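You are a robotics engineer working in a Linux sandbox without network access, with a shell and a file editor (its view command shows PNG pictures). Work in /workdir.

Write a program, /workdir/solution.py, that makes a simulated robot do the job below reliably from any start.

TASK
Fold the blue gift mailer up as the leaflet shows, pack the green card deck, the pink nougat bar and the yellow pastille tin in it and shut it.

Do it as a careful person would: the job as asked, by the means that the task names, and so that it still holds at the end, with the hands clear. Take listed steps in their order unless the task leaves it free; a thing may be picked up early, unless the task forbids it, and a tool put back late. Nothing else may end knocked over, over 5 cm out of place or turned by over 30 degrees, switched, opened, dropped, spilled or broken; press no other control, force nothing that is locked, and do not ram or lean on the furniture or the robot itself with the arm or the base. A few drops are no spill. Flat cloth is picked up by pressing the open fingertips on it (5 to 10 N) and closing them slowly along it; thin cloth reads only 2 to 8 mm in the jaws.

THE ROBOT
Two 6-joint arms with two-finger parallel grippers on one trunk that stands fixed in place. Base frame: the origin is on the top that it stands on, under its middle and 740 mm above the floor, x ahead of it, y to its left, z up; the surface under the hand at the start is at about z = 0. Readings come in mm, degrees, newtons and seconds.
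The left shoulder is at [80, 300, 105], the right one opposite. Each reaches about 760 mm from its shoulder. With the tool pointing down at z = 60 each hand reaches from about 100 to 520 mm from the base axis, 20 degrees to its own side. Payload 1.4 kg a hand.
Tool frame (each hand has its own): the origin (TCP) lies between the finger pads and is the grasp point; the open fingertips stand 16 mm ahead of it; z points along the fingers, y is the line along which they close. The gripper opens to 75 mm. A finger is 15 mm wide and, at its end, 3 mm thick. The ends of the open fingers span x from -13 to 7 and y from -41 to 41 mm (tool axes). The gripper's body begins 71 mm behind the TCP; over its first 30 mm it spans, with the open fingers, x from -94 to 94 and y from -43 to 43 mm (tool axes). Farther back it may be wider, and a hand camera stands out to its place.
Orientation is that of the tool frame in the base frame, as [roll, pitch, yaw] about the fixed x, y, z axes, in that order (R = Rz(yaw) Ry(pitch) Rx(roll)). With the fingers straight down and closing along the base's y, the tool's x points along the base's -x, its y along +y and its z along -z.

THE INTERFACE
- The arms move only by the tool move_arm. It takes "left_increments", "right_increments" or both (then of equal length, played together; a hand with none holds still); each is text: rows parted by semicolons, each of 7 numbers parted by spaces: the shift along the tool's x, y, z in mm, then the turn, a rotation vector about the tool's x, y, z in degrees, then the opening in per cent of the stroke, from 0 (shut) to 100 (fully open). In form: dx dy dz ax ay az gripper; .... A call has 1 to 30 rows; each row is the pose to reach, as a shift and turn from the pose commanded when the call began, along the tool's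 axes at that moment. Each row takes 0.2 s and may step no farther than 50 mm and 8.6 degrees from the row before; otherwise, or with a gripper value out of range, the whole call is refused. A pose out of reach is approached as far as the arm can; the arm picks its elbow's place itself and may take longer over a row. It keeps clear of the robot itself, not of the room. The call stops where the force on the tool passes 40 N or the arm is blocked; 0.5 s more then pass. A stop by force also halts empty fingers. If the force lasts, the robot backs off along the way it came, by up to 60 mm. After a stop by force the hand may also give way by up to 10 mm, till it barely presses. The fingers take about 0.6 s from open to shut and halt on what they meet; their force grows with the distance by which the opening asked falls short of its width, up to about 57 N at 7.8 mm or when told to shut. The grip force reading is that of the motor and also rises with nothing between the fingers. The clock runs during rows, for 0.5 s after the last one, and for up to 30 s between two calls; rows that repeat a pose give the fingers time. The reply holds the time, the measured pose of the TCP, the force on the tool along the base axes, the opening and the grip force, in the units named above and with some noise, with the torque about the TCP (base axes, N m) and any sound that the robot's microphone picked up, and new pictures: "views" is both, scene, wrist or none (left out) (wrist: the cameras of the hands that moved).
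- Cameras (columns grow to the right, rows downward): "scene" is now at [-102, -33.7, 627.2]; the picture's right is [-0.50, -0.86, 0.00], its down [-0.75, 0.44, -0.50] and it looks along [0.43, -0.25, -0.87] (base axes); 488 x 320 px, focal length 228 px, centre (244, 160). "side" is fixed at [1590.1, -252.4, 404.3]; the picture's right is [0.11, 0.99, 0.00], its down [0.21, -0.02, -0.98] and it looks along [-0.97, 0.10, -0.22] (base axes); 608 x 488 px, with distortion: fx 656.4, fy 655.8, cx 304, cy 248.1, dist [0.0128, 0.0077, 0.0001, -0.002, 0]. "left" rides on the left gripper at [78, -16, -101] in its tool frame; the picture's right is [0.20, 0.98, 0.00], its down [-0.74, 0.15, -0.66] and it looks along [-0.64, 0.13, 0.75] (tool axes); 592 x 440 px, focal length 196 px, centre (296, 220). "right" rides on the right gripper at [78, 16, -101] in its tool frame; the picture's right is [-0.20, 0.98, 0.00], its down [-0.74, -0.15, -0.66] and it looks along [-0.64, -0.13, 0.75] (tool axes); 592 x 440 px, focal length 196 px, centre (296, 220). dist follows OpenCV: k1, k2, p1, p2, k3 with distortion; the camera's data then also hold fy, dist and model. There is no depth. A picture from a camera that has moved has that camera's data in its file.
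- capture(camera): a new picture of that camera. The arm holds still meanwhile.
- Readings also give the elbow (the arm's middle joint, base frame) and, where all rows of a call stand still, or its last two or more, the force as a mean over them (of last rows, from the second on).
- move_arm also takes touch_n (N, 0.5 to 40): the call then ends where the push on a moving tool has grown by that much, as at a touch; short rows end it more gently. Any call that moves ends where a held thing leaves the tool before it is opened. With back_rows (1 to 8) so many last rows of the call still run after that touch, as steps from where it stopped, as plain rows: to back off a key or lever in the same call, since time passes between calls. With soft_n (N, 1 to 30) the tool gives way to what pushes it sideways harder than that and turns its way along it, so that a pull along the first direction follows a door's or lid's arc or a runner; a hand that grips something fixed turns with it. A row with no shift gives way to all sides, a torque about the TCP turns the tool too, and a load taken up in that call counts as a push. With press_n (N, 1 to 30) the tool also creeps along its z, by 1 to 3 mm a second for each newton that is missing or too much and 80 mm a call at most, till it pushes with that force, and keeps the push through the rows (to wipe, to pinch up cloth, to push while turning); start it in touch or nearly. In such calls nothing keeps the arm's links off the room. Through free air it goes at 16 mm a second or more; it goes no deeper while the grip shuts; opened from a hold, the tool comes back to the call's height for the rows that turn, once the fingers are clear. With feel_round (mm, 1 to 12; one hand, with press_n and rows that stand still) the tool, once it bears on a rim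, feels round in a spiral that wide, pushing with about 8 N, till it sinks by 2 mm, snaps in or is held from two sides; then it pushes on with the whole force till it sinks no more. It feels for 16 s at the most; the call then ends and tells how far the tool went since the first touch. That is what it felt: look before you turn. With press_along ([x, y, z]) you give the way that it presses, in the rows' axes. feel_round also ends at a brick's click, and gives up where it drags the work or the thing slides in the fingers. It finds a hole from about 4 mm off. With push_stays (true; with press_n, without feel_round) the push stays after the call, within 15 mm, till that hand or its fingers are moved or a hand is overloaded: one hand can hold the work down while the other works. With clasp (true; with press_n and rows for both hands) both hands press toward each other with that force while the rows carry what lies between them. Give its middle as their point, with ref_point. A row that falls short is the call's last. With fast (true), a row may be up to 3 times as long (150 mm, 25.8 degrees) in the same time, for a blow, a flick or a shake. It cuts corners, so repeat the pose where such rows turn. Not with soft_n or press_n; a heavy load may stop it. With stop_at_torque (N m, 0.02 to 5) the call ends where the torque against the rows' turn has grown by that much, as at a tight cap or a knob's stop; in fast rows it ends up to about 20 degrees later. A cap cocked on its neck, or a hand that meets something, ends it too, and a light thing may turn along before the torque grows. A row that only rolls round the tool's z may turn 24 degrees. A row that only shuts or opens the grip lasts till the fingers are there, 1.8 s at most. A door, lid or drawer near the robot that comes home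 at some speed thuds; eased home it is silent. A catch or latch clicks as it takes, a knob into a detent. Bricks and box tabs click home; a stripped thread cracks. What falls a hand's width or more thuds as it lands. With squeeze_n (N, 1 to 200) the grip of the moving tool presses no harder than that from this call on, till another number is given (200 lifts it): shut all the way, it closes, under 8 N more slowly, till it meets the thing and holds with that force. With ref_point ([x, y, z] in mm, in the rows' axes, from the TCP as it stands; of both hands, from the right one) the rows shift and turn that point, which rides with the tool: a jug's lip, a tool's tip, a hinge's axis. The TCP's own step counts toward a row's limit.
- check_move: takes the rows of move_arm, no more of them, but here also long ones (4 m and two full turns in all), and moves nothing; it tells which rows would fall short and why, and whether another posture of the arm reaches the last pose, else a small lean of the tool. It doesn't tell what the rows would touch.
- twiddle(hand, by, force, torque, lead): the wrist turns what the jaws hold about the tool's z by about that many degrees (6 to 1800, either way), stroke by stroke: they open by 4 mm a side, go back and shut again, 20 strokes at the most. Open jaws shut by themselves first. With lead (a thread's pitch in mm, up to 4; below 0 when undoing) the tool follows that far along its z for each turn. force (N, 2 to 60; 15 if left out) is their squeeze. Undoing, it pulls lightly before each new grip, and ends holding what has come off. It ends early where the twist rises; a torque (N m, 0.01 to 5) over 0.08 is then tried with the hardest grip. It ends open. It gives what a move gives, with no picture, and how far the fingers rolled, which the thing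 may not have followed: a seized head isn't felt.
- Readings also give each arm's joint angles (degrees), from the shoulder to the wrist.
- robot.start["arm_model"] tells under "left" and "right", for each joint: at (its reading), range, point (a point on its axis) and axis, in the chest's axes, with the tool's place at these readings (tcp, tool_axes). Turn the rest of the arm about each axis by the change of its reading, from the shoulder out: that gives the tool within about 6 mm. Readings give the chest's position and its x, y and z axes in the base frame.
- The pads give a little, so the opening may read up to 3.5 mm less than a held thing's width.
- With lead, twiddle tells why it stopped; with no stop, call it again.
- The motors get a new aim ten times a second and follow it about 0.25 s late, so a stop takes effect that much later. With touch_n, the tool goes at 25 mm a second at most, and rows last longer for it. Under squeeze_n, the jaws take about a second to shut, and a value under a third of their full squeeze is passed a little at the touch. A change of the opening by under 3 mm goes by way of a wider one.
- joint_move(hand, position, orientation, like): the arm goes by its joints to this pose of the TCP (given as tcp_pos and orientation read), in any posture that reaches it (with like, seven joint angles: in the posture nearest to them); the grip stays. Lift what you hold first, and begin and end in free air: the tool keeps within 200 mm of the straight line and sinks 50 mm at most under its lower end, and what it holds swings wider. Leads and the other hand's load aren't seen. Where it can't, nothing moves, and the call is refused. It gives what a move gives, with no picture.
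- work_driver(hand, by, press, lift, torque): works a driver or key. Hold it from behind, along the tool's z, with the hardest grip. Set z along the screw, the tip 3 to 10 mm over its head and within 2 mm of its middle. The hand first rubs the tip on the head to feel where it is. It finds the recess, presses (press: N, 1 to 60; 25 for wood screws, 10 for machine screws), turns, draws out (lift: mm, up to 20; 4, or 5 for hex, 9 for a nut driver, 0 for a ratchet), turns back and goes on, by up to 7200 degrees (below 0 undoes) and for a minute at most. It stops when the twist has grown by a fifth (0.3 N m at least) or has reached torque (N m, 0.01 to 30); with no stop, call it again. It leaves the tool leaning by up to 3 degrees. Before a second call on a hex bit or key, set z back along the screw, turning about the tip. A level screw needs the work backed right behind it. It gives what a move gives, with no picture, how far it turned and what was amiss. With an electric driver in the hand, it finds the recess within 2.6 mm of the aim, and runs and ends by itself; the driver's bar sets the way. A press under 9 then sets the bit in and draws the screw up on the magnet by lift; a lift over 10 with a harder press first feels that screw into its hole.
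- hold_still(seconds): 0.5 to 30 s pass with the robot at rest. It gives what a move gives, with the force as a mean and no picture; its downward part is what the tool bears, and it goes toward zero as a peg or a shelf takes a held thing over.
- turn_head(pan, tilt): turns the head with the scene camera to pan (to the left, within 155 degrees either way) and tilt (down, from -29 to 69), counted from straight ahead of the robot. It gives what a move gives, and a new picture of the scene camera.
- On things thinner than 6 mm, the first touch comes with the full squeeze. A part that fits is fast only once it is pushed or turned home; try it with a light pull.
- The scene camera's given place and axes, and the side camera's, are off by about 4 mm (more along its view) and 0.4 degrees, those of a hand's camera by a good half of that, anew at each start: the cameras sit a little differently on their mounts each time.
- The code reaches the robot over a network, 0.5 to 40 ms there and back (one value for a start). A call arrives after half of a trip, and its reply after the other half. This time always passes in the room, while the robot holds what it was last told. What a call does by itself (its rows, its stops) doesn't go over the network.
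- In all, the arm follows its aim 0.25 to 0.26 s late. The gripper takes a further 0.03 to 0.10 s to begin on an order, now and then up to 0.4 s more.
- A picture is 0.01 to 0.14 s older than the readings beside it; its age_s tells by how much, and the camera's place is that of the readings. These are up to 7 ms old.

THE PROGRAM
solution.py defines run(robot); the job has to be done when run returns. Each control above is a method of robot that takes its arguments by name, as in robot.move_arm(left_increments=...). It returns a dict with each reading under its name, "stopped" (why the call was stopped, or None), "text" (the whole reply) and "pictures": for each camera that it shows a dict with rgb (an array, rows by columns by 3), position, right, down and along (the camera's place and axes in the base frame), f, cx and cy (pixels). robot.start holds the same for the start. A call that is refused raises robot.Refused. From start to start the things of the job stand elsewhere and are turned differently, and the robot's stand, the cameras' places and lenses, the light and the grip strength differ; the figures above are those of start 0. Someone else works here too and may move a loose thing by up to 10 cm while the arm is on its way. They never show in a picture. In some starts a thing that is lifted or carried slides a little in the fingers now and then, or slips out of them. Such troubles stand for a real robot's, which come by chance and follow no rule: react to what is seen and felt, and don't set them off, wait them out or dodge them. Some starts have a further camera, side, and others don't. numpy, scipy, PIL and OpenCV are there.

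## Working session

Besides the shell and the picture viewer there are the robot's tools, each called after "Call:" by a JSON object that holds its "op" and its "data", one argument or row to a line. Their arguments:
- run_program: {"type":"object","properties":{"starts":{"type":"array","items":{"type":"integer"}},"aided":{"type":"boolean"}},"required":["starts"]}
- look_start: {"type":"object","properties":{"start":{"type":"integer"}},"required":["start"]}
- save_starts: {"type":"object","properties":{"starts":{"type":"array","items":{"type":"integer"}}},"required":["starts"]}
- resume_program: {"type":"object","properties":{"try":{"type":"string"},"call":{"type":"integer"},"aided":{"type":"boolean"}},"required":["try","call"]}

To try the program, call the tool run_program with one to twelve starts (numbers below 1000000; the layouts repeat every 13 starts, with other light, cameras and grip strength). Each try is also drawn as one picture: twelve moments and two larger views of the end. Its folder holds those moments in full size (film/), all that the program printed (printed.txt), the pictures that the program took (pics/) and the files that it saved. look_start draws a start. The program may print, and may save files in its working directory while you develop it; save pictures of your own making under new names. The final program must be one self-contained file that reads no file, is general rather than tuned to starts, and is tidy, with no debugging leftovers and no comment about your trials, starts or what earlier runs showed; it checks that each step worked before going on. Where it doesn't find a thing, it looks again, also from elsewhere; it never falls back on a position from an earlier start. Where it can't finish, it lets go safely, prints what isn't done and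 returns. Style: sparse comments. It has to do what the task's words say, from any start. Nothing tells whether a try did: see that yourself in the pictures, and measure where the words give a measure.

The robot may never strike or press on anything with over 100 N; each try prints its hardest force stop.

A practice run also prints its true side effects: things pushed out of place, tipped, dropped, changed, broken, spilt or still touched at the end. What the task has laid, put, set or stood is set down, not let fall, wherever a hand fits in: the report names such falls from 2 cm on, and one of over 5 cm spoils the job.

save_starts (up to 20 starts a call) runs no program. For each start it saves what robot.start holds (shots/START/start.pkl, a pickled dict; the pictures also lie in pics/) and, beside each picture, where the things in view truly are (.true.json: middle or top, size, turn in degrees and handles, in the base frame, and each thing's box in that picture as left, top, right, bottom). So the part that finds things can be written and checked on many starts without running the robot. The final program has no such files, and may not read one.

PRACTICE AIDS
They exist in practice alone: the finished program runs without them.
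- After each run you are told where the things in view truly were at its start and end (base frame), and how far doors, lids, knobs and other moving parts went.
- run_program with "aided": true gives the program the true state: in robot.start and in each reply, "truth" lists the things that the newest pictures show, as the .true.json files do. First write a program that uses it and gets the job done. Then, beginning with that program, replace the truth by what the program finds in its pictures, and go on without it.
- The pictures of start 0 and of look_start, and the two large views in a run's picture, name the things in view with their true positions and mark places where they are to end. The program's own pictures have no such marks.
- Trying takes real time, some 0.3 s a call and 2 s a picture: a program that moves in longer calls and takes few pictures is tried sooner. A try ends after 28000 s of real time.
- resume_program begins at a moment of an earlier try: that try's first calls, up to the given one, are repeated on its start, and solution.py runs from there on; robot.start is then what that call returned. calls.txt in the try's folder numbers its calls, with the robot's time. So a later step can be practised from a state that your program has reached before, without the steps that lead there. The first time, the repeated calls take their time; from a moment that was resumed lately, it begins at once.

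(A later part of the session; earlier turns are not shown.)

```bash
cd /workdir; cat src/a_geom.py src/c_rig.py
```

```text
"""Folds the blue gift mailer, packs the deck, the nougat bar and the tin in it and shuts it.

Lengths are in mm, angles in degrees and poses are 4 x 4 matrices. A hand's pose is that of the
point between its fingertips. The mailer's frame lies under the middle of its base, with x towards
its right wall and y towards its lid.
"""
import contextlib
import itertools
import re
from collections import namedtuple

import cv2
import numpy as np
from numpy.linalg import inv, norm
from scipy import ndimage
from scipy.optimize import minimize
from scipy.spatial.transform import Rotation

X, Y, Z = np.eye(3)
HANDS = ("left", "right")
SIGN = {"left": -1, "right": 1}
OTHER = {"left": "right", "right": "left"}


class Trouble(Exception):
    """A step that did not work."""


# ---------------------------------------------------------------- geometry

def sin(deg):
    return np.sin(np.radians(deg))


def cos(deg):
    return np.cos(np.radians(deg))


def heading(v):
    return np.degrees(np.arctan2(v[1], v[0]))


def wrap(deg):
    return (deg + 180) % 360 - 180


def shift(x=0.0, y=0.0, z=0.0):
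    pose = np.eye(4)
    pose[:3, 3] = x, y, z
    return pose


def turn(vector, about=None):
    pose = np.eye(4)
    pose[:3, :3] = cv2.Rodrigues(np.radians(np.asarray(vector, float)))[0]
    if about is not None:
        pose[:3, 3] = about - pose[:3, :3] @ about
    return pose


def turn_of(pose):
    return Rotation.from_matrix(pose[:3, :3]).as_rotvec(degrees=True)


def planar(x, y, yaw):
    return shift(x, y) @ turn(yaw * Z)


def apply(pose, points):
    return np.asarray(points, float) @ pose[:3, :3].T + pose[:3, 3]


def blend(a, b, share):
    pose = a @ turn(share * turn_of(inv(a) @ b))
    pose[:3, 3] += share * (b[:3, 3] - a[:3, 3])
    return pose


def cuboid(xs, ys, zs):
    return np.array(list(itertools.product(xs, ys, zs)), float)


def to_segment(points, a, b):
    share = np.clip((points - a) @ (b - a) / ((b - a) @ (b - a)), 0, 1)
    return norm(points - a - share[:, None] * (b - a), axis=1)


# ---------------------------------------------------------------- the arms

LOW = np.array([-148.0, -88, 2, -88, 2, -118])
HIGH = np.array([173.0, 118, 175, 88, 178, 118])
UPPER, FORE, WRIST = 264.0, np.array([-60.0, 0, 245]), 74.0
WRIST_TO_TIP = np.array([45.0, 0, 182.3])
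TIP_TO_TCP = shift(-1, 0, -16)
STROKE = 75.0
MAST = [(30 * X, 600 * Z - 182 * X, 21), (0 * Z, 80 * Z, 36)]
# Sections of a finger: z, least x and thickness.
FINGER = [(0, -5, 1.5), (-16, -15, 3.5), (-27, -25, 5.5), (-56, -57, 16), (-70, -93, 21), (-80, -93, 21)]
# Spheres round the camera, the wrist and the housing, which the robot keeps off its own body.
BULK = np.array([(77, 0, -117, 38), (-45, 0, -180, 42)]
                + [(x, s * y, -86, 32) for x, y in ((-75, 34), (-45, 48), (-10, 32)) for s in (1, -1)], float)


def shoulder(hand):
    return np.array([60.0, -300 * SIGN[hand], 105.1])


def links(hand, q):
    """Poses of the shoulder, elbow, forearm's end, wrist and fingertips."""
    s = SIGN[hand]
    chain = [shift(*shoulder(hand)) @ turn(s * q[0] * Z) @ shift(20) @ turn(q[1] * Y)]
    chain.append(chain[-1] @ shift(z=UPPER) @ turn(q[2] * Y))
    chain.append(chain[-1] @ shift(*FORE) @ turn(q[3] * Y))
    chain.append(chain[-1] @ shift(z=WRIST))
    chain.append(chain[-1] @ turn(s * (q[4] - 90) * X) @ turn(s * q[5] * Z) @ shift(*WRIST_TO_TIP))
    return chain


def solve(hand, pose):
    """Joint angles for a pose, and how far they keep from the limits."""
    s = SIGN[hand]
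    wrist = apply(pose, -WRIST_TO_TIP) - shoulder(hand)
    swing = heading(wrist)
    back = turn(-swing * Z)
    rest = back @ pose
    pitch = heading(rest[[2, 0], 2]) % 360
    rest = turn(-pitch * Y) @ rest
    side = heading([rest[2, 2], -rest[1, 2]])
    roll = heading((turn(-side * X) @ rest)[:2, 0])
    x, _, z = apply(back, wrist) - [20 + WRIST * sin(pitch), 0, WRIST * cos(pitch)]
    span, fore = np.hypot(x, z), norm(FORE)
    bend = np.degrees(np.arccos(np.clip((span ** 2 - UPPER ** 2 - fore ** 2) / (2 * UPPER * fore), -1, 1)))
    lift = heading([z, x]) - heading([UPPER + fore * cos(bend), fore * sin(bend)])
    elbow = bend - heading(FORE[[2, 0]])
    q = np.array([s * swing, lift, elbow, pitch - lift - elbow, 90 + s * side, s * roll])
    return q, min((q - LOW).min(), (HIGH - q).min(), (UPPER + fore - 6 - span) / 2)


def body_gap(hand, q):
    """Clearance of the hand from its own arm and from the mast."""
    chain = links(hand, q)
    balls, sizes = np.vstack([apply(chain[4], BULK[:, :3]), apply(chain[3], 48 * X)]), np.r_[BULK[:, 3], 54]
    bars = [(chain[0][:3, 3], chain[1][:3, 3], 36), (shoulder(hand) * [1, 1, 0], shoulder(hand), 54), *MAST]
    return min((to_segment(balls, a, b) - sizes - radius).min() for a, b, radius in bars)


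def guard_balls(hand, q):
    """Spheres round a hand and its wrist that the robot keeps off those of the other arm."""
    chain = links(hand, q)
    return np.vstack([np.c_[apply(chain[4], BULK[:, :3]), BULK[:, 3]], [*apply(chain[3], (-85, 0, 12)), 10]])


def balls_gap(a, b):
    return (norm(a[:, None, :3] - b[:, :3], axis=2) - a[:, 3:] - b[:, 3]).min()


def hand_shapes(hand, opening):
    """Corners of the convex parts of a hand in its own frame."""
    shapes = []
    for s, sections in itertools.product((1, -1), (FINGER[:4], FINGER[3:])):
        shapes.append(np.vstack([cuboid((x, 5 - z / 40), (s * opening / 2, s * (opening / 2 + thick)), (z,))
                                 for z, x, thick in sections]))
    shapes.append(cuboid((-95, 7), (-43, 43), (-111, -80)))
    shapes.append(np.array([(32 * cos(a) - 45, 32 * sin(a), z) for a in range(0, 360, 45) for z in (-215, -111)]))
    shapes.append(cuboid((66, 100), (-20, 20), (-145, -110)) + 16 * SIGN[hand] * Y)
    shapes.append(cuboid((-20, 70), (-5, 5), (-140, -125)) + 10 * SIGN[hand] * Y)
    return shapes


def arm_shapes(hand, q):
    chain = links(hand, q)
    return [apply(chain[0], cuboid((-34, 34), (-36, 36), (-40, UPPER))),
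            apply(chain[1], cuboid((-90, 34), (-42, 42), (-34, 60))),
            apply(chain[1], cuboid((-92, -28), (-34, 34), (0, 275))),
            apply(chain[3], cuboid((-32, 78), (-34, 34), (-WRIST - 30, 32))),
            cuboid((-42, 42), (-42, 42), (-105, 0)) + shoulder(hand)]


# ---------------------------------------------------------------- the mailer

CARD = 3.0
PIVOT = CARD / 2


def make_panels():
    """name: parent, point on the crease, axis of the crease, outline in the flat blank."""
    def whole(half):
        return half + [(-x, y) for x, y in half[::-1]]

    ear = [(90, 57), (135, 56.5), (140, 61), (140, 108), (117, 124), (90, 124.5)]
    wing = [(82, 129), (95, 131), (108, 136), (120, 144.5), (133, 156), (146.5, 172), (146.5, 202.5), (82, 225)]
    tuck = [(79.5, 231.6), (79.5, 273), (77.5, 283), (72.5, 290.5), (65, 295.7), (56, 297.5)]
    panels = {"base": (None, (0, 0), X, whole([(93, -54), (93, 54)])),
              "front": ("base", (0, -54), -X, whole([(90, -127), (90, -54)])),
              "back": ("base", (0, 54), X, whole([(90, 54), (90, 127)])),
              "lid": ("back", (0, 127), X, whole([(83, 127), (83, 231.6)])),
              "tuck": ("lid", (0, 231.6), X, whole(tuck))}
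    for side, s in SIGN.items():
        for name, parent, outline in (
                ("front ear", "front", [(x, -y) for x, y in ear[::-1]]),
                ("back ear", "back", ear),
                ("wing", "lid", wing),
                ("outer", "base", [(93, -54), (166.4, -54), (166.4, 54), (93, 54)]),
                ("top", f"{side} outer", [(166.4, -51), (173, -51), (173, 51), (166.4, 51)]),
                ("inner", f"{side} top", [(173, -51), (243.5, -48), (243.5, 48), (173, 51)])):
            panels[f"{side} {name}"] = (parent, (s * outline[0][0], 0), -s * Y, [(s * x, y) for x, y in outline[::s]])
    return {name: (parent, np.array([*point, PIVOT]), axis, np.array([(x, y, PIVOT) for x, y in outline]))
            for name, (parent, point, axis, outline) in panels.items()}


PANELS = make_panels()
CREASES = list(PANELS)[1:]
ITEMS = {"green card deck": (88, 57, 16), "pink nougat bar": (115, 36, 16), "yellow pastille tin": (75, 50, 16)}


def fold(angles, base=np.eye(4)):
    """For each panel, the pose that takes it from the flat blank to where these angles put it."""
    poses = {"base": base}
    for name in CREASES:
        parent, point, axis, _ = PANELS[name]
        poses[name] = poses[parent] @ turn(angles.get(name, 0) * axis, point)
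    return poses


# ---------------------------------------------------------------- moving

# A goal is a pose, reached on a straight line, or six joint angles, or None to stay.
Step = namedtuple("Step", "goal opening speed wait", defaults=(None, None, 100, 0))
ROW = 0.2
STIFFNESS = 1000 * np.array([300, 400, 440, 60, 18, 15])
REST = np.array([-25.0, -20, 112, 72, 90, 0])


def tool(tip, azimuth, lean=0.0, spin=0.0):
    """A hand whose fingers lean from straight down towards the azimuth. With no spin its camera is on top."""
    return shift(*tip) @ turn(azimuth * Z) @ turn(-lean * Y) @ turn(180 * X) @ turn(spin * Z)


def mirrored(hand, pose):
    """The left hand's counterpart of a right hand's pose in the mailer's frame."""
    return pose if hand == "right" else np.diag([-1, 1, 1, 1]) @ pose @ np.diag([1, -1, 1, 1])


FINGER_BALLS = np.array([[0, 1, -4, 4], [-4, 2, -16, 8], [-3, 3, -31, 8], [-20, 3, -31, 8], [-5, 6, -49, 11],
                         [-22, 6, -49, 11], [-39, 6, -51, 11], [-7, 10, -69, 14], [-32, 10, -69, 14],
                         [-57, 10, -70, 14], [-81, 10, -79, 14]], float)
PALM_BALLS = np.array([[x, y, -95, 20] for x in (-79, -56, -32, -9) for y in (-26, 0, 26)]
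                      + [[-45, 0, z, 35] for z in (-130, -158, -186)] + [[20, 0, -132, 15], [45, 0, -132, 15]], float)


def arm_balls(hand, q, tip, opening):
    """Spheres that fill a hand and its arm; those of the fingers come first."""
    finger = FINGER_BALLS + [0, opening / 2, 0, 0]
    balls = np.vstack([finger, finger * [1, -1, 1, 1], PALM_BALLS, [83, 16 * SIGN[hand], -127, 28]])
    chain = links(hand, q)
    arm = [apply(chain[3], [(0, 0, -WRIST), (20, 0, -35), (48, 0, 0)]),
           apply(chain[1], [(-60, 0, z) for z in range(0, 250, 50)]),
           apply(chain[0], [(0, 0, z) for z in range(0, 270, 53)])]
    return np.vstack([np.c_[apply(tip, balls[:, :3]), balls[:, 3]], np.c_[np.vstack(arm), np.full(14, 38)]])


def slab(pose, corners):
    low, high = corners.min(0), corners.max(0)
    return pose @ shift(*(low + high) / 2), (high - low) / 2


def strips(name):
    """Slabs that together cover a panel; a wing's slanted edge takes several."""
    edge = SAMPLES[OWNERS == list(PANELS).index(name)]
    bounds = np.linspace(edge[:, 0].min(), edge[:, 0].max(), 6 if "wing" in name else 2)
    return [slab(np.eye(4), edge[(edge[:, 0] > a - 2) & (edge[:, 0] < b + 2)]) for a, b in zip(bounds, bounds[1:])]


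STRIPS = [(name, *strip) for name in PANELS for strip in strips(name)]
FEET = np.array([[0, 0, 0], *[shoulder(hand) * [1, 1, 0] for hand in HANDS]])
BODY = [slab(shift(30) @ turn(-19.5 * Y), cuboid((-15, 15), (-15, 15), (0, 640))),
        slab(np.eye(4), cuboid((-42, 42), (-42, 42), (0, 50))),
        *[slab(shift(*foot), cuboid((-42, 42), (-42, 42), (0, 140))) for foot in FEET[1:]]]


class Rig:
    """The robot with what it believes about itself and the things round it."""

    def __init__(self, robot):
        self.robot, self.reply, self.belief = robot, dict(robot.start), Belief()
        self.asked = {hand: self.joints(hand) for hand in HANDS}
        self.openings = {hand: self.width(hand) for hand in HANDS}
        self.adrift = set(HANDS)
        self.fixtures = list(BODY)
        self.items, self.loads, self.packed = {}, {}, []
        self.table, self.work_areas = None, []
        self.clicks = 0
        self.random = np.random.default_rng(0)

    def joints(self, hand):
        return np.delete(self.reply[hand + "_joint angles"], 2)

    def width(self, hand):
        return self.reply[hand + "_opening"]

    def force(self, hand):
        return np.array(self.reply[hand + "_contact_force"])

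    def pose(self, hand):
        return self.belief.hand(hand, self.joints(hand))

    def goal(self, hand):
        return self.belief.hand(hand, self.asked[hand])

    def call(self, control, **arguments):
        """Uses one of the robot's controls and returns the views that come with the reply."""
        reply = getattr(self.robot, control)(**arguments)
        self.reply = {**{key: self.reply[key] for key in self.robot.start}, **reply}
        self.clicks += "click" in reply["text"]
        state = [{hand: read(hand) for hand in HANDS} for read in (self.joints, self.width)]
        return [self.belief.mount(View(name, picture, *state))
                for name, picture in (reply.get("pictures") or {}).items() if name in PART]

    def look(self, *cameras):
        return [view for camera in cameras for view in self.call("capture", camera=camera)]

    def rows(self, plans):
        """Joint angles and openings, row by row; the hands take their n-th steps together."""
        rows = {hand: [(self.asked[hand], self.openings[hand])] for hand in plans}
        for steps in itertools.zip_longest(*plans.values(), fillvalue=Step()):
            courses, count = [], 1
            for hand, step in zip(plans, steps):
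                course = self.course(hand, rows[hand][-1][0], step.goal)
                marks = [links(hand, course(share))[4] for share in np.linspace(0, 1, 7)]
                for a, b in zip(marks, marks[1:]):
                    way = max(norm((b - a)[:3, 3]), min(5.8, step.speed / 20) * norm(turn_of(inv(a) @ b)))
                    count = max(count, int(np.ceil(6 * way / (step.speed * ROW))))
                courses.append(course)
            for hand, step, course in zip(plans, steps, courses):
                opening = rows[hand][-1][1]
                change = 0 if step.opening is None else step.opening - opening
                levels = max(1, abs(change) // 3.2)
                rows[hand] += [(course(i / count), opening + change * np.ceil(levels * i / count) / levels)
                               for i in range(1, count + 1)]
                rows[hand] += rows[hand][-1:] * round(max(s.wait for s in steps) / ROW)
        return rows

    def reach(self, hand, goal):
        q, margin = (goal, 1) if goal.ndim == 1 else self.belief.aim(hand, goal)
        if margin < 0:
            raise Trouble(f"the {hand} hand cannot reach its place")
        return q

    def course(self, hand, q, goal):
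        if goal is None or goal.ndim == 1:
            return lambda share: q if goal is None else q + share * (goal - q)
        start = self.belief.hand(hand, q)
        return lambda share: self.reach(hand, blend(start, goal, share))

    def increments(self, hand, rows):
        back, lines = inv(links(hand, self.asked[hand])[4] @ TIP_TO_TCP), []
        for q, opening in rows:
            change = back @ links(hand, q)[4] @ TIP_TO_TCP
            row = *change[:3, 3], *turn_of(change), np.clip(100 * opening / STROKE, 0, 100)
            lines.append(" ".join(f"{value:.3f}" for value in row))
        return "; ".join(lines)

    def move(self, plans, **options):
        """Plays lists of steps by hand. A row that falls short in clear space is asked again with a slight lean."""
        rows, spare = self.rows(plans), 5
        while (count := min(31, *map(len, rows.values())) - 1) > 0:
            texts = {hand + "_increments": self.increments(hand, rows[hand][1:count + 1]) for hand in plans}
            for hand in plans:
                self.asked[hand], self.openings[hand] = rows[hand][count]
            self.call("move_arm", **texts, **options)
            short = {key.split()[0]: int(re.search(r"\d+", text)[0])
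                     for key, text in self.reply.items() if "out of reach" in key}
            for hand in plans:
                rows[hand] = rows[hand][min([count, *short.values()]):]
                self.asked[hand], self.openings[hand] = rows[hand][0]
                if self.reply["stopped"] or hand in short:
                    self.asked[hand] = self.joints(hand) - self.give(
                        hand, self.joints(hand), self.force(hand), self.reply[hand + "_wrist_torque"], TIP_TO_TCP)
                    self.adrift.add(hand)
            spare -= len(short)
            if self.reply["stopped"] or spare < 0 or any(
                    self.room(hand, self.width(hand), [], floor=-99)(rows[hand][0][0]) < 5 for hand in short):
                raise Trouble(f"a move ended early: {self.reply['stopped'] or 'out of reach'}")
            for hand in plans if short else ():
                q, opening = rows[hand][0]
                leaning = q + self.random.normal(0, [0, 0, 0, 0.1, 0.1, 0.3])
                rows[hand][:1] = [(via, opening) for via in np.linspace(self.asked[hand], leaning, 3)]

    def go(self, hand, *steps, **options):
        self.move({hand: steps}, **options)

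    def anchor(self, hand):
        """Makes the robot's commanded pose known again after a stop."""
        if hand in self.adrift:
            tcp = links(hand, self.asked[hand])[4] @ TIP_TO_TCP
            angles = Rotation.from_matrix(tcp[:3, :3]).as_euler("xyz", degrees=True)
            with contextlib.suppress(self.robot.Refused):
                self.call("joint_move", hand=hand, position=tcp[:3, 3].tolist(), orientation=angles.tolist())
                self.adrift.remove(hand)

    def obstacles(self, panels=None, skip=()):
        panels = self.belief.panels() if panels is None else panels
        return (self.fixtures + [(panels[name] @ pose, half) for name, pose, half in STRIPS if name not in skip]
                + [slab(pose, item_corners(name)) for name, pose in self.items.items() if name not in skip])

    def room(self, hand, opening, obstacles=None, other_q=None, floor=0.0, berth=1.0):
        """A function that tells how clear of everything an arm is at given joint angles."""
        other = OTHER[hand]
        other_q = self.asked[other] if other_q is None else other_q
        theirs = arm_balls(other, other_q, self.belief.hand(other, other_q), self.openings[other])
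        guard = guard_balls(other, other_q)
        slabs = [(shift(z=floor - 500), [2000, 2000, 500])] + (self.obstacles() if obstacles is None else obstacles)
        backs, halves = inv([pose for pose, _ in slabs]), np.array([half for _, half in slabs])

        def clearance(q):
            tip = self.belief.hand(hand, q)
            balls = arm_balls(hand, q, tip, opening)[:-6]
            if hand in self.loads:
                load = cuboid((-0.4, 0, 0.4), (-0.35, 0.35), (0,)) * ITEMS[self.loads[hand]]
                balls = np.vstack([balls, np.c_[apply(tip, load), np.full(len(load), 16)]])
            local = balls[:, :3] @ backs[:, :3, :3].transpose(0, 2, 1) + backs[:, None, :3, 3]
            things = norm(np.maximum(abs(local) - halves[:, None], 0), axis=2) - balls[:, 3]
            return min(things.min(), balls_gap(balls, theirs) / berth, 2 * body_gap(hand, q) + 4,
                       balls_gap(guard_balls(hand, q), guard) + 2)
        return clearance

    def route(self, hand, end, clearance):
        """Joint angles to pass through on a clear way to the end."""
        start = self.asked[hand]
        needs = [(q, clearance(q) - 3) for q in (start, end)]

        def free(q):
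            ways = [(need, abs(q - near).max()) for near, need in needs]
            return clearance(q) > min(14, *(max(need + way / 4, min(0, need + way)) for need, way in ways))

        def open_way(a, b):
            shares = np.linspace(0, 1, 3 + int((abs(b - a) * [2, 2, 2, 1.3, 1, 0.7]).max() / 4))[1:-1]
            return all(free(a + share * (b - a)) for share in self.random.permutation(shares))

        if open_way(start, end):
            return [end]
        trees = [[[start]], [[end]]]
        for attempt in range(1500):
            spread = min(1.5, 0.3 + attempt / 100) * np.array([20, 18, 18, 22, 22, 25])
            via = start + self.random.uniform() * (end - start) + self.random.normal([0, -0.7, 0, 0, 0, 0]) * spread
            via = np.clip(via, np.maximum(LOW + 4, [-70, -30, 40, -90, 0, -120]), HIGH - 4)
            if not free(via):
                continue
            joined = [next((way + [via] for way in sorted(tree, key=lambda w: norm(w[-1] - via) + 30 * len(w))[:3]
                            if open_way(way[-1], via)), None) for tree in trees]
            if all(joined):
                return joined[0][1:] + joined[1][-2::-1]
            for tree, way in zip(trees, joined):
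                tree += [way] if way else []
        raise Trouble(f"the {hand} hand finds no clear way")

    def travel(self, hand, goal, opening=None):
        """Goes through free air to a pose or to joint angles."""
        end, opening = self.reach(hand, goal), self.openings[hand] if opening is None else opening
        if abs(end - self.asked[hand]).max() < 0.01 and opening == self.openings[hand]:
            return
        way = self.route(hand, end, self.room(hand, self.width(hand) if hand in self.loads else opening, berth=3))
        self.go(hand, Step(opening=opening), *[Step(q, speed=220) for q in way])
        self.anchor(hand)

    def rest(self):
        for hand in sorted(HANDS, key=lambda hand: self.asked[hand][1]):
            self.travel(hand, REST)

    def ease(self, hand, poses, clearance=None):
        """The least of the joint margins and clearances at these poses."""
        least = np.inf
        for pose in poses:
            q, margin = self.belief.aim(hand, pose)
            least = min(least, 2 * margin, clearance(q) if clearance and margin > 0 else 2 * body_gap(hand, q) + 4)
            if least < -10:
                break
        return least

    def best(self, options, score, enough=10):
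        """The first option that scores enough, or else the one that scores most."""
        scored = []
        for option in options:
            scored.append((score(option), option))
            if scored[-1][0] >= enough:
                break
        if not scored:
            raise Trouble("there is no room to work")
        return max(scored, key=lambda pair: pair[0])

    @staticmethod
    def give(hand, q, force, torque=(0, 0, 0), point=np.eye(4)):
        """How far the soft joints give under a force and a torque at a point of the hand."""
        here, *nudged = [links(hand, q + d)[4] @ point for d in 0.01 * np.eye(7, 6, -1)]
        work = [np.degrees((pose - here)[:3, 3] @ force) + 1000 * turn_of(pose @ inv(here)) @ torque for pose in nudged]
        return np.degrees(work) / 0.01 / STIFFNESS

    def pushing(self, hand, pose, force):
        """The pose to ask of the soft arm so that it stays at a pose while it exerts a force."""
        q = self.belief.aim(hand, pose)[0]
        return self.belief.hand(hand, q + self.give(hand, q, force))

    def touch(self, hand, pose, level):
        """Lowers the fingertips from just above a pose onto a surface at a known level. Returns the pose on it."""
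        idle, tips = self.force(hand)[2], cuboid((-5, 5), np.array([-1, 1]) * (self.width(hand) / 2 + 1.5), (0,))
        pose = shift(z=level - apply(pose, tips)[:, 2].min()) @ pose
        for depth in range(0, 21, 3):
            self.go(hand, Step(self.pushing(hand, shift(z=-depth) @ pose, -8 * Z), speed=40))
            if self.force(hand)[2] - idle > 5 and (self.pose(hand) - self.goal(hand))[2, 3] > 2:
                break
        else:
            raise Trouble(f"the {hand} hand feels nothing under it")
        q, sunk = self.joints(hand), level - (1.8 if self.width(hand) > 5 else 0.5)
        self.belief.learn(hand, lambda e: apply(self.belief.hand(hand, q, e), tips)[:, 2].min() - sunk, 0.4)
        return pose

    def press(self, hand, pose, level, force):
        """Pushes straight down on a surface with about that force."""
        pose = self.touch(hand, pose, level)
        self.go(hand, Step(self.pushing(hand, pose, -force * Z), speed=40))
        if force > 15:
            self.go(hand, Step(self.pushing(hand, pose, self.force(hand) * [0.8, 0.8, 0] - force * Z), speed=40))
```

```bash
cd /workdir; cat src/d_start.py src/e_fold.py
```

```text
# ---------------------------------------------------------------- finding and shifting things

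HEAD = (0, 62)
SLIDE_DRAG = 8.5
FLAT = np.vstack([SAMPLES[::3], cuboid(range(-60, 61, 40), range(-100, 281, 40), (PIVOT,))])


def survey(rig):
    """Draws the arms back and finds the blank, the table, the leaflet and the items."""
    rig.move({hand: [Step(np.r_[rig.asked[hand][0], REST[1:]], STROKE, 200), Step(REST, speed=200)] for hand in HANDS})
    for hand in HANDS:
        rig.anchor(hand)
    view = locate_blank(rig)
    leaflet = find_leaflet(view, rig.belief.panels())
    if leaflet is not None:
        pan = np.clip(heading((leaflet - view.pose)[:, 3]), -120, 120)
        leaflet = find_leaflet(rig.call("turn_head", pan=pan, tilt=HEAD[1])[0], rig.belief.panels())
        rig.call("turn_head", pan=HEAD[0], tilt=HEAD[1])
    if leaflet is not None:
        rig.fixtures.append((leaflet @ shift(z=-60), LEAFLET_HALF + 60 * Z))
    views = [view]
    for hand in HANDS:
        calibrate(rig, hand)
        views += rig.look("scene")
        rig.travel(hand, REST)
    note_items(rig, [rig.belief.mount(view) for view in views])
    rig.table = find_table(views, rig.belief.panels())


def locate_blank(rig):
    for pan, tilt in (HEAD, (-35, 55), (35, 55)):
        view, = rig.call("turn_head", pan=pan, tilt=tilt)
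        pose, share = find_blank(view)
        rig.belief.expect_box(pose, 10)
        if share > 0.35 and rig.belief.fit([view]) > 0.6:
            if (pan, tilt) != HEAD:
                rig.call("turn_head", pan=HEAD[0], tilt=HEAD[1])
            return view
    raise Trouble("the mailer is not in sight")


def check(rig, *cameras, moved=0.0, spans=None):
    """Brings the mailer's place and angles up to date. Creases may be anywhere in their spans."""
    belief, views, fits = rig.belief, rig.look(*cameras), []
    belief.cov[PLACE, PLACE] += np.diag([1, 1, 0.16]) * moved ** 2
    mean, cov = belief.mean.copy(), belief.cov.copy()
    for reach in (0, 30, 120):
        if reach:
            views += [] if any(view.name == "scene" for view in views) else rig.look("scene")
            belief.mean, belief.cov = np.r_[mean[:ANGLES.start], belief.mean[ANGLES]], cov.copy()
            head, = [belief.mount(view) for view in views if view.name == "scene"]
            belief.expect_box(find_moved(head, belief, reach), 6)
        for crease, (low, high) in (spans or {}).items():
            views = [belief.mount(view) for view in views] if reach else views
            angle = max(range(low, high + 1, 4), key=lambda a: likeness(views, belief.panels({crease: a}), crease))
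            belief.expect(crease, angle, 4)
        fits.append((belief.fit(views) - reach / 1000, belief.mean, belief.cov))
        if fits[-1][0] > 0.78:
            break
    share, belief.mean, belief.cov = max(fits, key=lambda fit: fit[0])
    if share < 0.5:
        belief.mean, belief.cov = mean, cov
        raise Trouble("the mailer is not as it should be")
    return views


def gauge(rig, crease, span, *cameras):
    check(rig, *cameras, moved=2, spans={crease: span})
    return rig.belief.angles[crease]


def calibrate(rig, hand):
    """Learns an arm's errors from pictures of the blank taken in different postures."""
    edges = apply(rig.belief.box, SAMPLES[::10])
    clearance, options, views = rig.room(hand, STROKE, floor=35), [], []
    for x, y, z, azimuth, lean, spin in rig.random.uniform((-200, -200, 70, 0, 0, 0), (200, 200, 130, 360, 40, 360),
                                                           (2500, 6)):
        pose = tool(edges.mean(0) + [x, y, z], azimuth, lean, spin)
        rays = apply(inv(pose), edges) - [77, 0, -117]
        worth = ((rays @ [-0.64, 0, 0.75] > 0.68 * norm(rays, axis=1)) / norm(rays, axis=1)).sum()
        options.append((worth, pose))
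    options = [(worth, solve(hand, pose)[0]) for worth, pose in sorted(options, key=lambda option: -option[0])[:1000]
               if rig.ease(hand, [pose], clearance) > 12]
    for _ in options[:3]:
        taken = [REST] + [view.joints[hand] for view in views]
        rig.travel(hand, max(options, key=lambda o: o[0] ** 2 * min(100, *norm(o[1] - taken, axis=1)))[1])
        views += check(rig, hand)
    if views:
        find_fingertips(rig.belief, views)
        note_items(rig, [rig.belief.mount(view) for view in views])


def note_items(rig, views):
    for view, name in itertools.product(views, ITEMS):
        pose = None if name in rig.packed else find_item(view, name)
        if pose is not None:
            rig.items[name] = pose


def seek(rig, name):
    """Looks for an item with the head, and then with the hands' cameras all round."""
    rig.items.pop(name, None)
    for swing in (REST[0], -60, 10, 45):
        for hand in HANDS:
            joints = np.r_[swing, REST[1:]]
            if rig.room(hand, STROKE)(joints) > 5:
                rig.travel(hand, joints, STROKE)
        for camera in ("scene", *HANDS):
            note_items(rig, rig.look(camera))
            if name in rig.items:
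                return
    raise Trouble(f"the {name} is not in sight")


GRIP_HEIGHT = 4.0
GRASPS = [tool(GRIP_HEIGHT * Z, azimuth, lean, 180) for lean in (0, 15, -15, 30) for azimuth in (0, 180)]


def handling_ease(rig, hand, name, pose):
    if solve(hand, pose)[1] < -5:
        return -100
    clearance = rig.room(hand, ITEMS[name][1] + 12, rig.obstacles(skip=[name]), REST, floor=-20, berth=4)
    return rig.ease(hand, [shift(z=height) @ pose for height in (12, 60)], clearance)


def pick(rig, name, hands=HANDS):
    """Takes an item off the table. Returns the hand and its pose in the item's frame."""
    width = ITEMS[name][1]
    for _ in range(6):
        if name not in rig.items:
            seek(rig, name)
        pose = rig.items[name]
        near = sorted(hands, key=lambda hand: norm(pose[:3, 3] - shoulder(hand)))
        _, (hand, grasp) = rig.best(itertools.product(near, GRASPS),
                                    lambda option: handling_ease(rig, option[0], name, pose @ option[1]))
        rig.travel(OTHER[hand], REST)
        rig.travel(hand, shift(z=55) @ pose @ grasp, STROKE)
        seen = find_item(rig.look(hand)[0], name)
        if seen is None:
            del rig.items[name]
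            continue
        rig.items[name] = seen = seen @ turn(180 * Z * (seen[:, 0] @ pose[:, 0] < 0))
        if norm((seen - pose)[:3, 3]) > 25 or rig.ease(hand, [seen @ grasp, shift(z=50) @ seen @ grasp]) < 0:
            hands = HANDS
            continue
        rig.go(hand, Step(shift(z=25) @ seen @ grasp, min(STROKE, width + 22)), Step(seen @ grasp, speed=60, wait=0.2),
               Step(opening=0, wait=1), Step(shift(z=50) @ seen @ grasp), squeeze_n=30)
        del rig.items[name]
        if holds(rig, hand, name):
            rig.loads[hand] = name
            return hand, grasp
        rig.go(hand, Step(opening=STROKE))
    raise Trouble(f"the {name} could not be picked up")


def holds(rig, hand, name):
    return abs(rig.width(hand) - ITEMS[name][1] + 1) < 6


def set_down(rig, hand, pose, above, gap):
    """Carries a hand's load to a pose and lets go there. Returns whether it got there."""
    name = rig.loads[hand]
    try:
        rig.travel(hand, shift(z=above) @ pose)
        if holds(rig, hand, name):
            rig.go(hand, Step(shift(z=12) @ pose), Step(shift(z=-1.5) @ pose, speed=30))
    except Trouble:
        if holds(rig, hand, name):
            raise
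    arrived = holds(rig, hand, name)
    del rig.loads[hand]
    rig.go(hand, Step(opening=ITEMS[name][1] + gap, wait=0.6), Step(shift(z=above) @ pose if arrived else None))
    return arrived


def inside_table(rig, points):
    return sample(rig.table, cells(points))


def fixture_gap(rig, points):
    return min([norm(np.maximum(abs(apply(inv(pose), points)) - half, 0), axis=1).min()
                for pose, half in rig.fixtures[len(BODY):]], default=np.inf)


def feet_gap(points):
    return norm((points - FEET[:, None])[..., :2], axis=2).min()


def distances(outlines):
    free = np.ones(GRID.shape[:2], np.uint8)
    for outline in outlines:
        cv2.fillConvexPoly(free, cv2.convexHull(np.int32(np.round(cells(outline)))), 0)
    return CELL * ndimage.distance_transform_edt(free)


def set_aside(rig, name, outlines):
    """Puts an item on a free spot of the table outside these outlines."""
    corners, origin = item_corners(name), rig.items[name]
    away = distances(outlines + [cuboid((-45, 45), (-45, 45), (0,)) + foot for foot in FEET]
                     + [apply(pose, item_corners(other)) for other, pose in rig.items.items() if other != name])
    rim = cuboid((-0.5, 0, 0.5), (-0.5, 0.5), (0,)) * ITEMS[name]
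    spots = GRID[::4, ::4][(away[::4, ::4] > 45) & (rig.table[::4, ::4] > 45)]
    spots = spots[norm(spots - FEET[1:, None], axis=2).min(0) > 170]
    spots = spots[np.argsort(norm(spots - origin[:3, 3], axis=1) - 4 * np.minimum(inside_table(rig, spots), 120))]
    places = [planar(x, y, yaw) for x, y, _ in spots for yaw in range(0, 360, 30)]
    places = [place for place in places if sample(away, cells(apply(place, rim)), 99).min() > 25
              and fixture_gap(rig, apply(place, corners)) > 15]

    def choose(hands, grasp):
        return rig.best(itertools.product(places, hands), lambda o: handling_ease(rig, o[1], name, o[0] @ grasp))[1]

    hands = [hand for hand in HANDS if any(handling_ease(rig, hand, name, origin @ grasp) > 4 for grasp in GRASPS)]
    hand, grasp = pick(rig, name, choose(hands or HANDS, GRASPS[0])[1:])
    place, _ = choose([hand], grasp)
    if set_down(rig, hand, place @ grasp, 50, 16):
        rig.items[name] = place


def clear_area(rig, boxes):
    """Sets aside the items that lie in the work areas or where the flat blank would be at any of these poses."""
    outlines = rig.work_areas + [apply(box, panel[3]) for box in boxes for panel in PANELS.values()]
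    away = distances(outlines)
    for name in list(ITEMS) * 3:
        if name not in rig.items:
            seek(rig, name)
        if sample(away, cells(apply(rig.items[name], item_corners(name))), 99).min() < 15:
            set_aside(rig, name, outlines)


def rim_points(angles):
    panels = fold(angles)
    return np.vstack([apply(panels[name], SAMPLES[OWNERS == index][::3]) for index, name in enumerate(PANELS)])


def slide_way(rig, goal):
    """Poses on a way for the mailer that keeps it off the leaflet, the robot's feet and the table's edge."""
    start, shape = rig.belief.box, rim_points(rig.belief.angles)

    def way(bow):
        return [shift(*4 * share * (1 - share) * bow) @ blend(start, goal, share) for share in np.linspace(0, 1, 17)]

    def margins(box):
        points = apply(box, shape)
        return [fixture_gap(rig, points), feet_gap(points),
                inside_table(rig, apply(box, [30 * Y]))[0]]

    def cost(bow):
        sweep = np.array([apply(box, FLAT) for box in way(bow)])
        return (norm(bow) + 40 * sum(norm(sweep - pose[:3, 3], axis=2).min() < 70 for pose in rig.items.values())
                + sum(np.maximum(needed - margins(box), 0) @ [5, 3, 3] for box in way(bow)))

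    needed = np.min([(20, 80, 90), margins(start), margins(goal)], 0)
    return way(min(cuboid(range(-120, 121, 30), range(-120, 121, 30), (0,)), key=cost))


def dabbing(hand, point):
    """A pose that presses a fingertip on a point from straight under the wrist, as far as reach allows."""
    reach = (point - shoulder(hand))[:2]
    return tool(point, heading(reach), np.interp(norm(reach), (170, 260, 450, 620), (0, 12, 12, 35)), 180)


def best_stroke(rig, way):
    """Poses by hand for the longest part of a way along which two fingertips can lead the blank."""
    spots = [(0, 0), (0, -95), (0, 100), (0, 180), (0, 265)]
    spots += [(s * x, y) for x, y in ((130, 0), (210, 0), (112, -88), (112, 88), (110, 185)) for s in (1, -1)]
    tracks = {}
    for hand, spot in itertools.product(HANDS, spots):
        clearance = rig.room(hand, 0, rig.fixtures, REST, floor=-20)
        tracks[hand, spot] = list(itertools.takewhile(
            lambda pose: (inside_table(rig, pose[None, :3, 3])[0] > 25
                          and rig.ease(hand, [pose, shift(z=40) @ pose], clearance) > 8),
            [dabbing(hand, apply(box, [*spot, CARD])) for box in way]))

    def stroke(pair):
        def apart(poses):
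            clearance = rig.room("left", 0, [], rig.belief.aim("right", poses[1])[0], floor=-50)
            return norm((poses[0] - poses[1])[:3, 3]) > 400 or clearance(rig.belief.aim("left", poses[0])[0]) > 35
        return list(itertools.takewhile(apart, zip(*[tracks[key] for key in zip(HANDS, pair)])))

    pairs = sorted(itertools.permutations(spots, 2), key=lambda pair: -norm(np.subtract(*pair)))
    _, pair = rig.best([pair for pair in pairs if norm(np.subtract(*pair)) > 200], lambda p: len(stroke(p)), len(way))
    return dict(zip(HANDS, zip(*stroke(pair))))


def slide(rig, goal):
    """Slides the flat blank to a pose with a fingertip of each hand pressed on it."""
    for _ in range(8):
        miss = inv(rig.belief.box) @ goal
        if norm(miss[:3, 3]) < 10 and abs(turn_of(miss)[2]) < 3:
            return
        way = slide_way(rig, goal)
        clear_area(rig, way)
        tracks, plans = best_stroke(rig, way), {}
        if len(tracks.get("left", ())) < 2:
            break
        for hand in HANDS:
            if rig.ease(OTHER[hand], tracks[OTHER[hand]][:1], rig.room(OTHER[hand], 0, [], floor=-50)) < 30:
                rig.travel(hand, REST)
        for hand in HANDS:
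            rig.travel(hand, shift(z=35) @ tracks[hand][0], 0)
        check(rig, *HANDS, moved=1)
        if norm((rig.belief.box - way[0])[:3, 3]) > 10:
            continue
        for hand, poses in tracks.items():
            rig.press(hand, poses[0], CARD, 7)
            pulls = [SLIDE_DRAG * (b - a)[:3, 3] / (norm((b - a)[:3, 3]) + 0.01) for a, b in zip(poses, poses[1:])]
            plans[hand] = [Step(rig.pushing(hand, pose, pull - 8 * Z), speed=70) for pose, pull in zip(poses[1:], pulls)]
        rig.move(plans)
        rig.move({hand: [Step(poses[-1]), Step(shift(z=40) @ poses[-1])] for hand, poses in tracks.items()})
        rig.belief.expect_box(way[len(plans["left"])], 12)
        check(rig, "scene", *HANDS)
    raise Trouble("the blank could not be slid to where both hands reach it")


# ---------------------------------------------------------------- the front wall

PINS = [tool((x, 38, CARD + 3), azimuth, lean, spin) for x, lean in ((-15, 30), (-35, 20), (-35, 40))
        for spin in (90, 135, 45) for azimuth in (0, -25)]
WALKS = list(itertools.product(HANDS, (42, 62, -42)))
WALK_OPENING = 44
WORK_AREA = [(120, -150), (170, -255), (290, -255), (310, 0), (280, 305), (150, 305), (120, 200)]


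def on_front(finger, angle, under, yaw, roll, lean):
    """A right hand with one finger against the front wall, its tip reaching that far under the wall's edge."""
    pose = turn(yaw * Z) @ turn(roll * Y) @ tool((0, 0, 0), 90, lean)
    radius, under = (73, under) if angle + lean < 90 else (73 - under, 0)
    point = apply(fold({"front": angle})["front"], (23 * finger, -54 - radius, 0))
    return shift(*point) @ pose @ shift(-5, -finger * (WALK_OPENING / 2 + 1), under)


# Poses and pushes by which the fingertips lift the wall's edge by friction, in turns, and then fold the wall.
LANDING = shift(y=-4, z=0.5) @ on_front(-1, 0, 0, -4, -2, 0)
WALK = [(on_front(*pace), 9) for pace in (
    (-1, 0, 0.5, -4, -2, 0), (-1, 1.2, 0, -4, -2, 0), (-1, 3, 0, -4, 3.5, 0), (1, 3, 2.8, 4, 3.5, 0),
    (1, 6, 2.8, 4, -4.5, 3), (-1, 6, 6.3, -4, -4.5, 5), (-1, 13, 6.3, -4, 9, 8), (1, 13, 13, 6, 9, 10),
    (1, 26, 12, 10, 4, 10))]
ARC = [(on_front(1, angle, 12, np.interp(angle, (26, 90), (10, 0)), 0, np.interp(angle, (80, 120), (10, 3))),
        np.interp(angle, (26, 70), (7, 2))) for angle in np.linspace(36, 139, 11)]


def walk_ease(rig, box, hand, offset):
    """The best way for the other hand to pin the base while this one folds the front wall, with its ease."""
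    poses = [box @ mirrored(hand, shift(offset) @ pose) for pose, _ in ARC[::-2] + [(shift(z=25) @ LANDING, 0)] + WALK]
    ease = rig.ease(hand, poses, rig.room(hand, WALK_OPENING, rig.fixtures, REST, floor=-20))
    if ease < 0:
        return ease - 20, None
    wall = [slab(fold({"front": 137}, box)["front"], PANELS["front"][3])] + rig.fixtures
    rooms = [rig.room(OTHER[hand], 0, wall, rig.belief.aim(hand, pose)[0], floor=-20) for pose in poses[:7:3]]
    room, pin = rig.best([mirrored(hand, pin) for pin in PINS], lambda pin: rig.ease(
        OTHER[hand], [shift(z=z) @ box @ pin for z in (0, 30)], lambda q: min(room(q) for room in rooms)), 20)
    return min(ease, room), pin


def free_places(rig, angles, borne, count, low=(190, -200, -120), high=(340, 280, -50)):
    """Poses at which the mailer, folded to these angles, stands clear with the borne points on the table."""
    def free(box):
        there = apply(box, shape)
        return fixture_gap(rig, there) > 10 and feet_gap(there) > 55 and inside_table(rig, apply(box, borne)).min() > 15

    shape, boxes = rim_points(angles), itertools.starmap(planar, rig.random.uniform(low, high, (30000, 3)))
    return list(itertools.islice(filter(free, boxes), count))


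def way_length(a, b):
    return norm([*(a - b)[:2, 3], 2 * turn_of(inv(a) @ b)[2]])


def front_place(rig, near):
    """A pose of the blank at which the hands have room to fold its front wall."""
    def appeal(box):
        arms = [(hand, *solve(hand, box @ mirrored(hand, shift(offset) @ LANDING))) for hand, offset in WALKS]
        room = max(min(body_gap(hand, q), 8 * margin, 55) for hand, q, margin in arms)
        return room - way_length(box, near) / 10 - way_length(box, rig.belief.box) / 20

    def ease(box):
        walk = rig.best(WALKS, lambda walk: walk_ease(rig, box, *walk)[0], 15)[0]
        return min(walk, grip_ease(rig, "right", [box, near, near @ TILT], 76)[0])

    places = free_places(rig, {}, PANELS["back"][3], 600)
    return rig.best(sorted(places, key=appeal, reverse=True)[:200], ease, 15)[1]


def fold_front(rig):
    belief = rig.belief
    rig.rest()
    walks = sorted(WALKS, key=lambda walk: -body_gap(
        walk[0], belief.aim(walk[0], belief.box @ mirrored(walk[0], shift(walk[1]) @ LANDING))[0]))
    _, (hand, offset) = rig.best(walks, lambda walk: walk_ease(rig, belief.box, *walk)[0], 12)
    other, pin = OTHER[hand], walk_ease(rig, belief.box, hand, offset)[1]
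    if pin is None:
        raise Trouble("the front wall is out of reach")

    def place(pose):
        return belief.box @ mirrored(hand, shift(offset) @ pose)

    def steps(course, speed, down=0, wait=0):
        return [Step(rig.pushing(hand, place(pose), push * belief.box[:3, 1] - down * Z), None, speed, wait)
                for pose, push in course]

    rig.travel(other, shift(z=30) @ belief.box @ pin, 0)
    check(rig, other, "scene", moved=1)
    rig.go(other, Step(shift(z=6) @ belief.box @ pin))
    rig.press(other, belief.box @ pin, CARD, 29)
    for _ in range(3):
        rig.travel(hand, place(shift(0, -5, 25) @ LANDING), WALK_OPENING)
        check(rig, hand, moved=1)
        rig.go(hand, Step(shift(z=5) @ place(LANDING), speed=60))
        rig.touch(hand, place(LANDING), 0)
        rig.go(hand, *steps(WALK[:1], 60, 9), *steps(WALK[:2], 10), *steps(WALK[2:], 60, wait=0.2))
        if gauge(rig, "front", (0, 40), hand) > 16:
            break
        rig.go(hand, Step(place(shift(0, -10, 25) @ LANDING)))
    else:
        raise Trouble("no finger got under the front wall")
    rig.go(hand, *steps(ARC, 60), Step(wait=4), *steps(ARC[:2:-1], 100), Step(place(shift(0, -12, 18) @ ARC[3][0])))
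    rig.go(other, Step(shift(z=30) @ belief.box @ pin))
    gauge(rig, "front", (0, 100), hand, other)
    rig.rest()


def raise_front(rig):
    later = lid_place(rig)
    place = front_place(rig, later)
    lifter = np.vstack(hand_shapes("left", 0)[:5])
    rig.work_areas = [WORK_AREA, np.vstack([apply(later @ shift(x) @ LID_ENTRY, lifter) for x in (0, -40)])]
    clear_area(rig, slide_way(rig, place) + [blend(place, later, 0.5), later])
    slide(rig, place)
    fold_front(rig)


# ---------------------------------------------------------------- the back wall

WING_TIP = np.array([146, 202, 0])
TILT = turn(-9 * X, WING_TIP) @ turn(10 * Y, WING_TIP)
LID_ENTRY = mirrored("left", tool((54, 268, 5), 160, 57, -90))
FRONT_GRIPS = [tool((x, -54, 50), 180, lean, spin) for x, lean in ((55, 30), (55, 10), (45, -15), (-30, -10))
               for spin in (180, 0)]
SIDE_GRIPS = [tool((52, -54, 51), 180, 38, 180)]
BASE_PINS = [tool((55, y, CARD), *attitude) for y, *attitude in (
    (0, 135, 20, 120), (-12, 150, 20, 135), (-12, 165, 30, 150), (0, 165, 40, 150))]
SIDE_PIN = tool((208, 25, CARD), 90, 0, 180)
BEND_PLACE = planar(218, 10, -88)
FINGER_EDGES = np.array([(x, side * thick, z) for a, b in zip(FINGER, FINGER[1:4])
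                         for z, low, thick in np.linspace(a, b, 12) for x in (low, 5) for side in (1, -1)])


def on_wall(hand, box, front, grip):
    return box @ turn((90 - front) * X, PANELS["front"][1]) @ mirrored(hand, grip)


def grip_ease(rig, hand, boxes, front, grips=FRONT_GRIPS):
    """A hand's best grip on the front wall for taking the mailer through these poses, with its ease."""
    clearance = rig.room(hand, 30, rig.fixtures, REST, floor=-15)
    boxes = [*boxes, shift(z=40) @ boxes[0]]
    return rig.best(grips, lambda grip: rig.ease(hand, [on_wall(hand, box, front, grip) for box in boxes], clearance), 20)


def take_front(rig, hand, boxes, grips):
    """Grips the front wall so that the hand can take the mailer through these poses."""
    belief = rig.belief
    _, grip = grip_ease(rig, hand, [belief.box, *boxes], belief.angles["front"], grips)

    def over(height):
        return shift(z=height) @ on_wall(hand, belief.box, belief.angles["front"], grip)

    for _ in range(4):
        box = belief.box
        rig.travel(hand, over(40), 34)
        check(rig, hand, moved=2)
        if norm((belief.box - box)[:3, 3]) < 12:
            break
    rig.go(hand, Step(over(38)), Step(over(0), speed=80), Step(opening=0, wait=0.6), squeeze_n=40)
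    return holding(rig, hand)


def holding(rig, hand):
    """For a hand that grips the front wall, a function that gives its step to a pose of the mailer and a wall angle."""
    grip = inv(rig.belief.panels()["front"]) @ rig.goal(hand)
    return lambda box, front=rig.belief.angles["front"]: Step(fold({"front": front}, box)["front"] @ grip, speed=80)


def let_go(rig, hand):
    rig.go(hand, Step(opening=34, wait=0.4), Step(shift(z=45) @ rig.goal(hand)))


def against(flaps, angles, spot, attitude):
    """The shut right hand against the outer face of flaps that lie in one plane, its tip at a spot of the blank."""
    panel = fold(angles)[flaps[0]]
    pose = shift(*apply(panel, (*spot, 0))) @ attitude
    points = apply(inv(panel) @ pose, FINGER_EDGES)
    over = np.any([(abs(points - middle[:3, 3]) < half + 2)[:, :2].all(1)
                   for name, middle, half in STRIPS if name in flaps], 0)
    return shift(*-points[over, 2].max() * panel[:3, 2]) @ pose


def flattest(rig, poses):
    """The first of these poses that the left hand takes with ease."""
    room = rig.room("left", 0, rig.fixtures, REST, floor=-16)
    return rig.best(poses, lambda pose: rig.ease("left", [pose], room), 16)[1]


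def behind_corner(rig, box, back):
    """The left hand bearing the lid's corner with the back wall at this angle. It slips outwards as it lifts."""
    slant, skew, lid, x = (np.interp(back, (0, 25, 90), values) for values in (
        (-20, 8, 22), (33, 14, 8), (0, 11, 12), (52, 53, 61)))
    return flattest(rig, (box @ mirrored("left", against(
        ("lid", "tuck"), {"back": back, "lid": lid}, (x, 264 + back / 6),
        turn((back + lid) * X) @ tool((0, 0, 0), 180 + slant + more / 3, 90 - skew - more, -90)))
                          for more in range(0, 36 - int(skew), 2)))


def behind_wing(rig, box, back):
    """The left hand bearing the lid close to the back wall, turned as far behind the wing as the arm allows."""
    skew = np.interp(back, (10, 20, 35, 60, 85, 110, 140), (42, 33, 15, 0, -8, -18, -28))
    lid = fold({"back": back, "lid": rig.belief.angles["lid"]})["lid"]
    return flattest(rig, (box @ mirrored("left", lid @ tool((72, 146 + back / 10, -1), 218 + more / 2, 90 - skew - more, -15)
                                         @ shift(-5)) for more in range(0, 30, 3)))


def pin_ease(rig, box):
    """The best way for the right hand to pin the base while the left one raises the lid, with its ease."""
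    room = rig.room("right", 0, rig.fixtures, rig.belief.aim("left", behind_corner(rig, box, 90))[0], floor=-30)
    return rig.best(BASE_PINS, lambda pin: rig.ease("right", [box @ pin, shift(z=30) @ box @ pin], room), 20)


def lid_place(rig):
    """A pose of the blank at which the left hand can get under the lid and raise it."""
    course = [shift(-40, 0, 20) @ LID_ENTRY, LID_ENTRY]
    sweep = np.vstack([apply(fold({"back": back})["lid"], PANELS["right wing"][3]) for back in range(0, 61, 10)])
    room = rig.room("left", 0, rig.fixtures, REST, floor=-30)

    def ease(box):
        least = min(norm(apply(box, [-115, -62, 0]) - FEET[1]) - 70, fixture_gap(rig, apply(box, sweep)) - 12,
                    rig.ease("left", [box @ pose for pose in course], room))
        if least < 0:
            return least
        return min(least, grip_ease(rig, "right", [box, box @ TILT], 76)[0], pin_ease(rig, box)[0],
                   rig.ease("left", [behind_corner(rig, box, back) for back in (25, 88)], room) + 4)

    places = free_places(rig, {"front": 76}, np.vstack([PANELS["base"][3], WING_TIP]), 1000, (190, 0, -105),
                         (270, 260, -70))
    return rig.best(sorted(places, key=lambda box: way_length(box, BEND_PLACE))[:250], ease, 18)[1]


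def bring(rig, hand, place, later=(), grips=FRONT_GRIPS):
    """Takes the mailer by its front wall to a place and keeps hold of it."""
    way = slide_way(rig, place)[4::4]
    hold = take_front(rig, hand, [*way, *later], grips)
    rig.go(hand, *map(hold, way))
    rig.belief.expect_box(place, 5)
    check(rig, "scene", hand)
    return holding(rig, hand)


def get_under_lid(rig):
    """Tilts the blank by its front wall so that the left fingertips fit under the lid."""
    place = lid_place(rig)
    hold = bring(rig, "right", place, [place @ TILT])
    box = rig.belief.box
    rig.travel("left", box @ shift(-38, 0, 20) @ LID_ENTRY, 0)
    rig.go("right", hold(box @ TILT))
    rig.go("left", Step(box @ shift(-33) @ LID_ENTRY), Step(box @ LID_ENTRY, speed=60))
    rig.go("right", hold(box @ shift(-5)))
    let_go(rig, "right")


def pin_down(rig, pin, opening=0):
    rig.travel("right", shift(z=25) @ rig.belief.box @ pin, opening)
    rig.go("right", Step(shift(z=6) @ rig.belief.box @ pin))
    rig.press("right", rig.belief.box @ pin, CARD, 22)


def swing_back(rig, behind, most, least):
    """Bends the back wall to the most angle with the left hand and lets it spring back, to the least or more."""
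    belief = rig.belief
    _, most = rig.best(range(most, most - 16, -3), lambda back: rig.ease("left", [behind(rig, belief.box, back)]), 6)
    there, home = ([Step(behind(rig, belief.box, back)) for back in np.linspace(*ends, 8)]
                   for ends in ((belief.angles["back"] + 5, most), (most, least - 7)))
    rig.go("left", *there, Step(wait=4), *home)
    rig.go("right", Step(rig.pose("right")), Step(shift(z=30) @ rig.pose("right")))
    for crease in ("lid", "left wing", "right wing"):
        belief.expect(crease, belief.angles[crease], 8)
    if gauge(rig, "back", (0, 100), "scene", *HANDS) < least:
        raise Trouble("the back wall does not stay up")


def lift_lid(rig):
    """Bends the back wall far enough for the lid to stand by itself."""
    belief = rig.belief
    get_under_lid(rig)
    pin_down(rig, pin_ease(rig, belief.box)[1])
    belief.expect("back", 4, 2)
    belief.expect("lid", 2, 2)
    check(rig, "scene", *HANDS, moved=6)
    swing_back(rig, behind_corner, 94, 35)


def bend_place(rig):
    """The nearest pose of the mailer at which the left hand can fold the lid right over it."""
    belief = rig.belief
    rooms = {hand: rig.room(hand, 0, rig.fixtures, REST, floor=-30) for hand in HANDS}
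    course = [inv(BEND_PLACE) @ behind_wing(rig, BEND_PLACE, back) for back in (30, 60, 110, 140)]

    def ease(box):
        return min(rig.ease("left", [box @ pose for pose in course], rooms["left"]),
                   rig.ease("right", [box @ SIDE_PIN], rooms["right"]),
                   grip_ease(rig, "right", [belief.box, box], belief.angles["front"])[0])

    places = free_places(rig, belief.angles, PANELS["right inner"][3], 300, (140, -30, -100), (250, 130, -65))
    return rig.best(sorted([belief.box] + places, key=lambda box: way_length(box, belief.box)), ease, 12)[1]


def bend_back(rig):
    belief, place = rig.belief, bend_place(rig)
    if way_length(belief.box, place) > 1:
        rig.travel("left", REST)
        bring(rig, "right", place)
        let_go(rig, "right")
    pin_down(rig, SIDE_PIN, 52)
    start = inv(belief.box) @ behind_wing(rig, belief.box, belief.angles["back"] - 12)
    rig.travel("left", flattest(rig, [belief.box @ shift(-85, -y) @ start for y in (0, 8, 16)]), 0)
    check(rig, "scene", *HANDS, moved=3)
    rig.go("left", Step(belief.box @ start))
    swing_back(rig, behind_wing, 137, 62)
```

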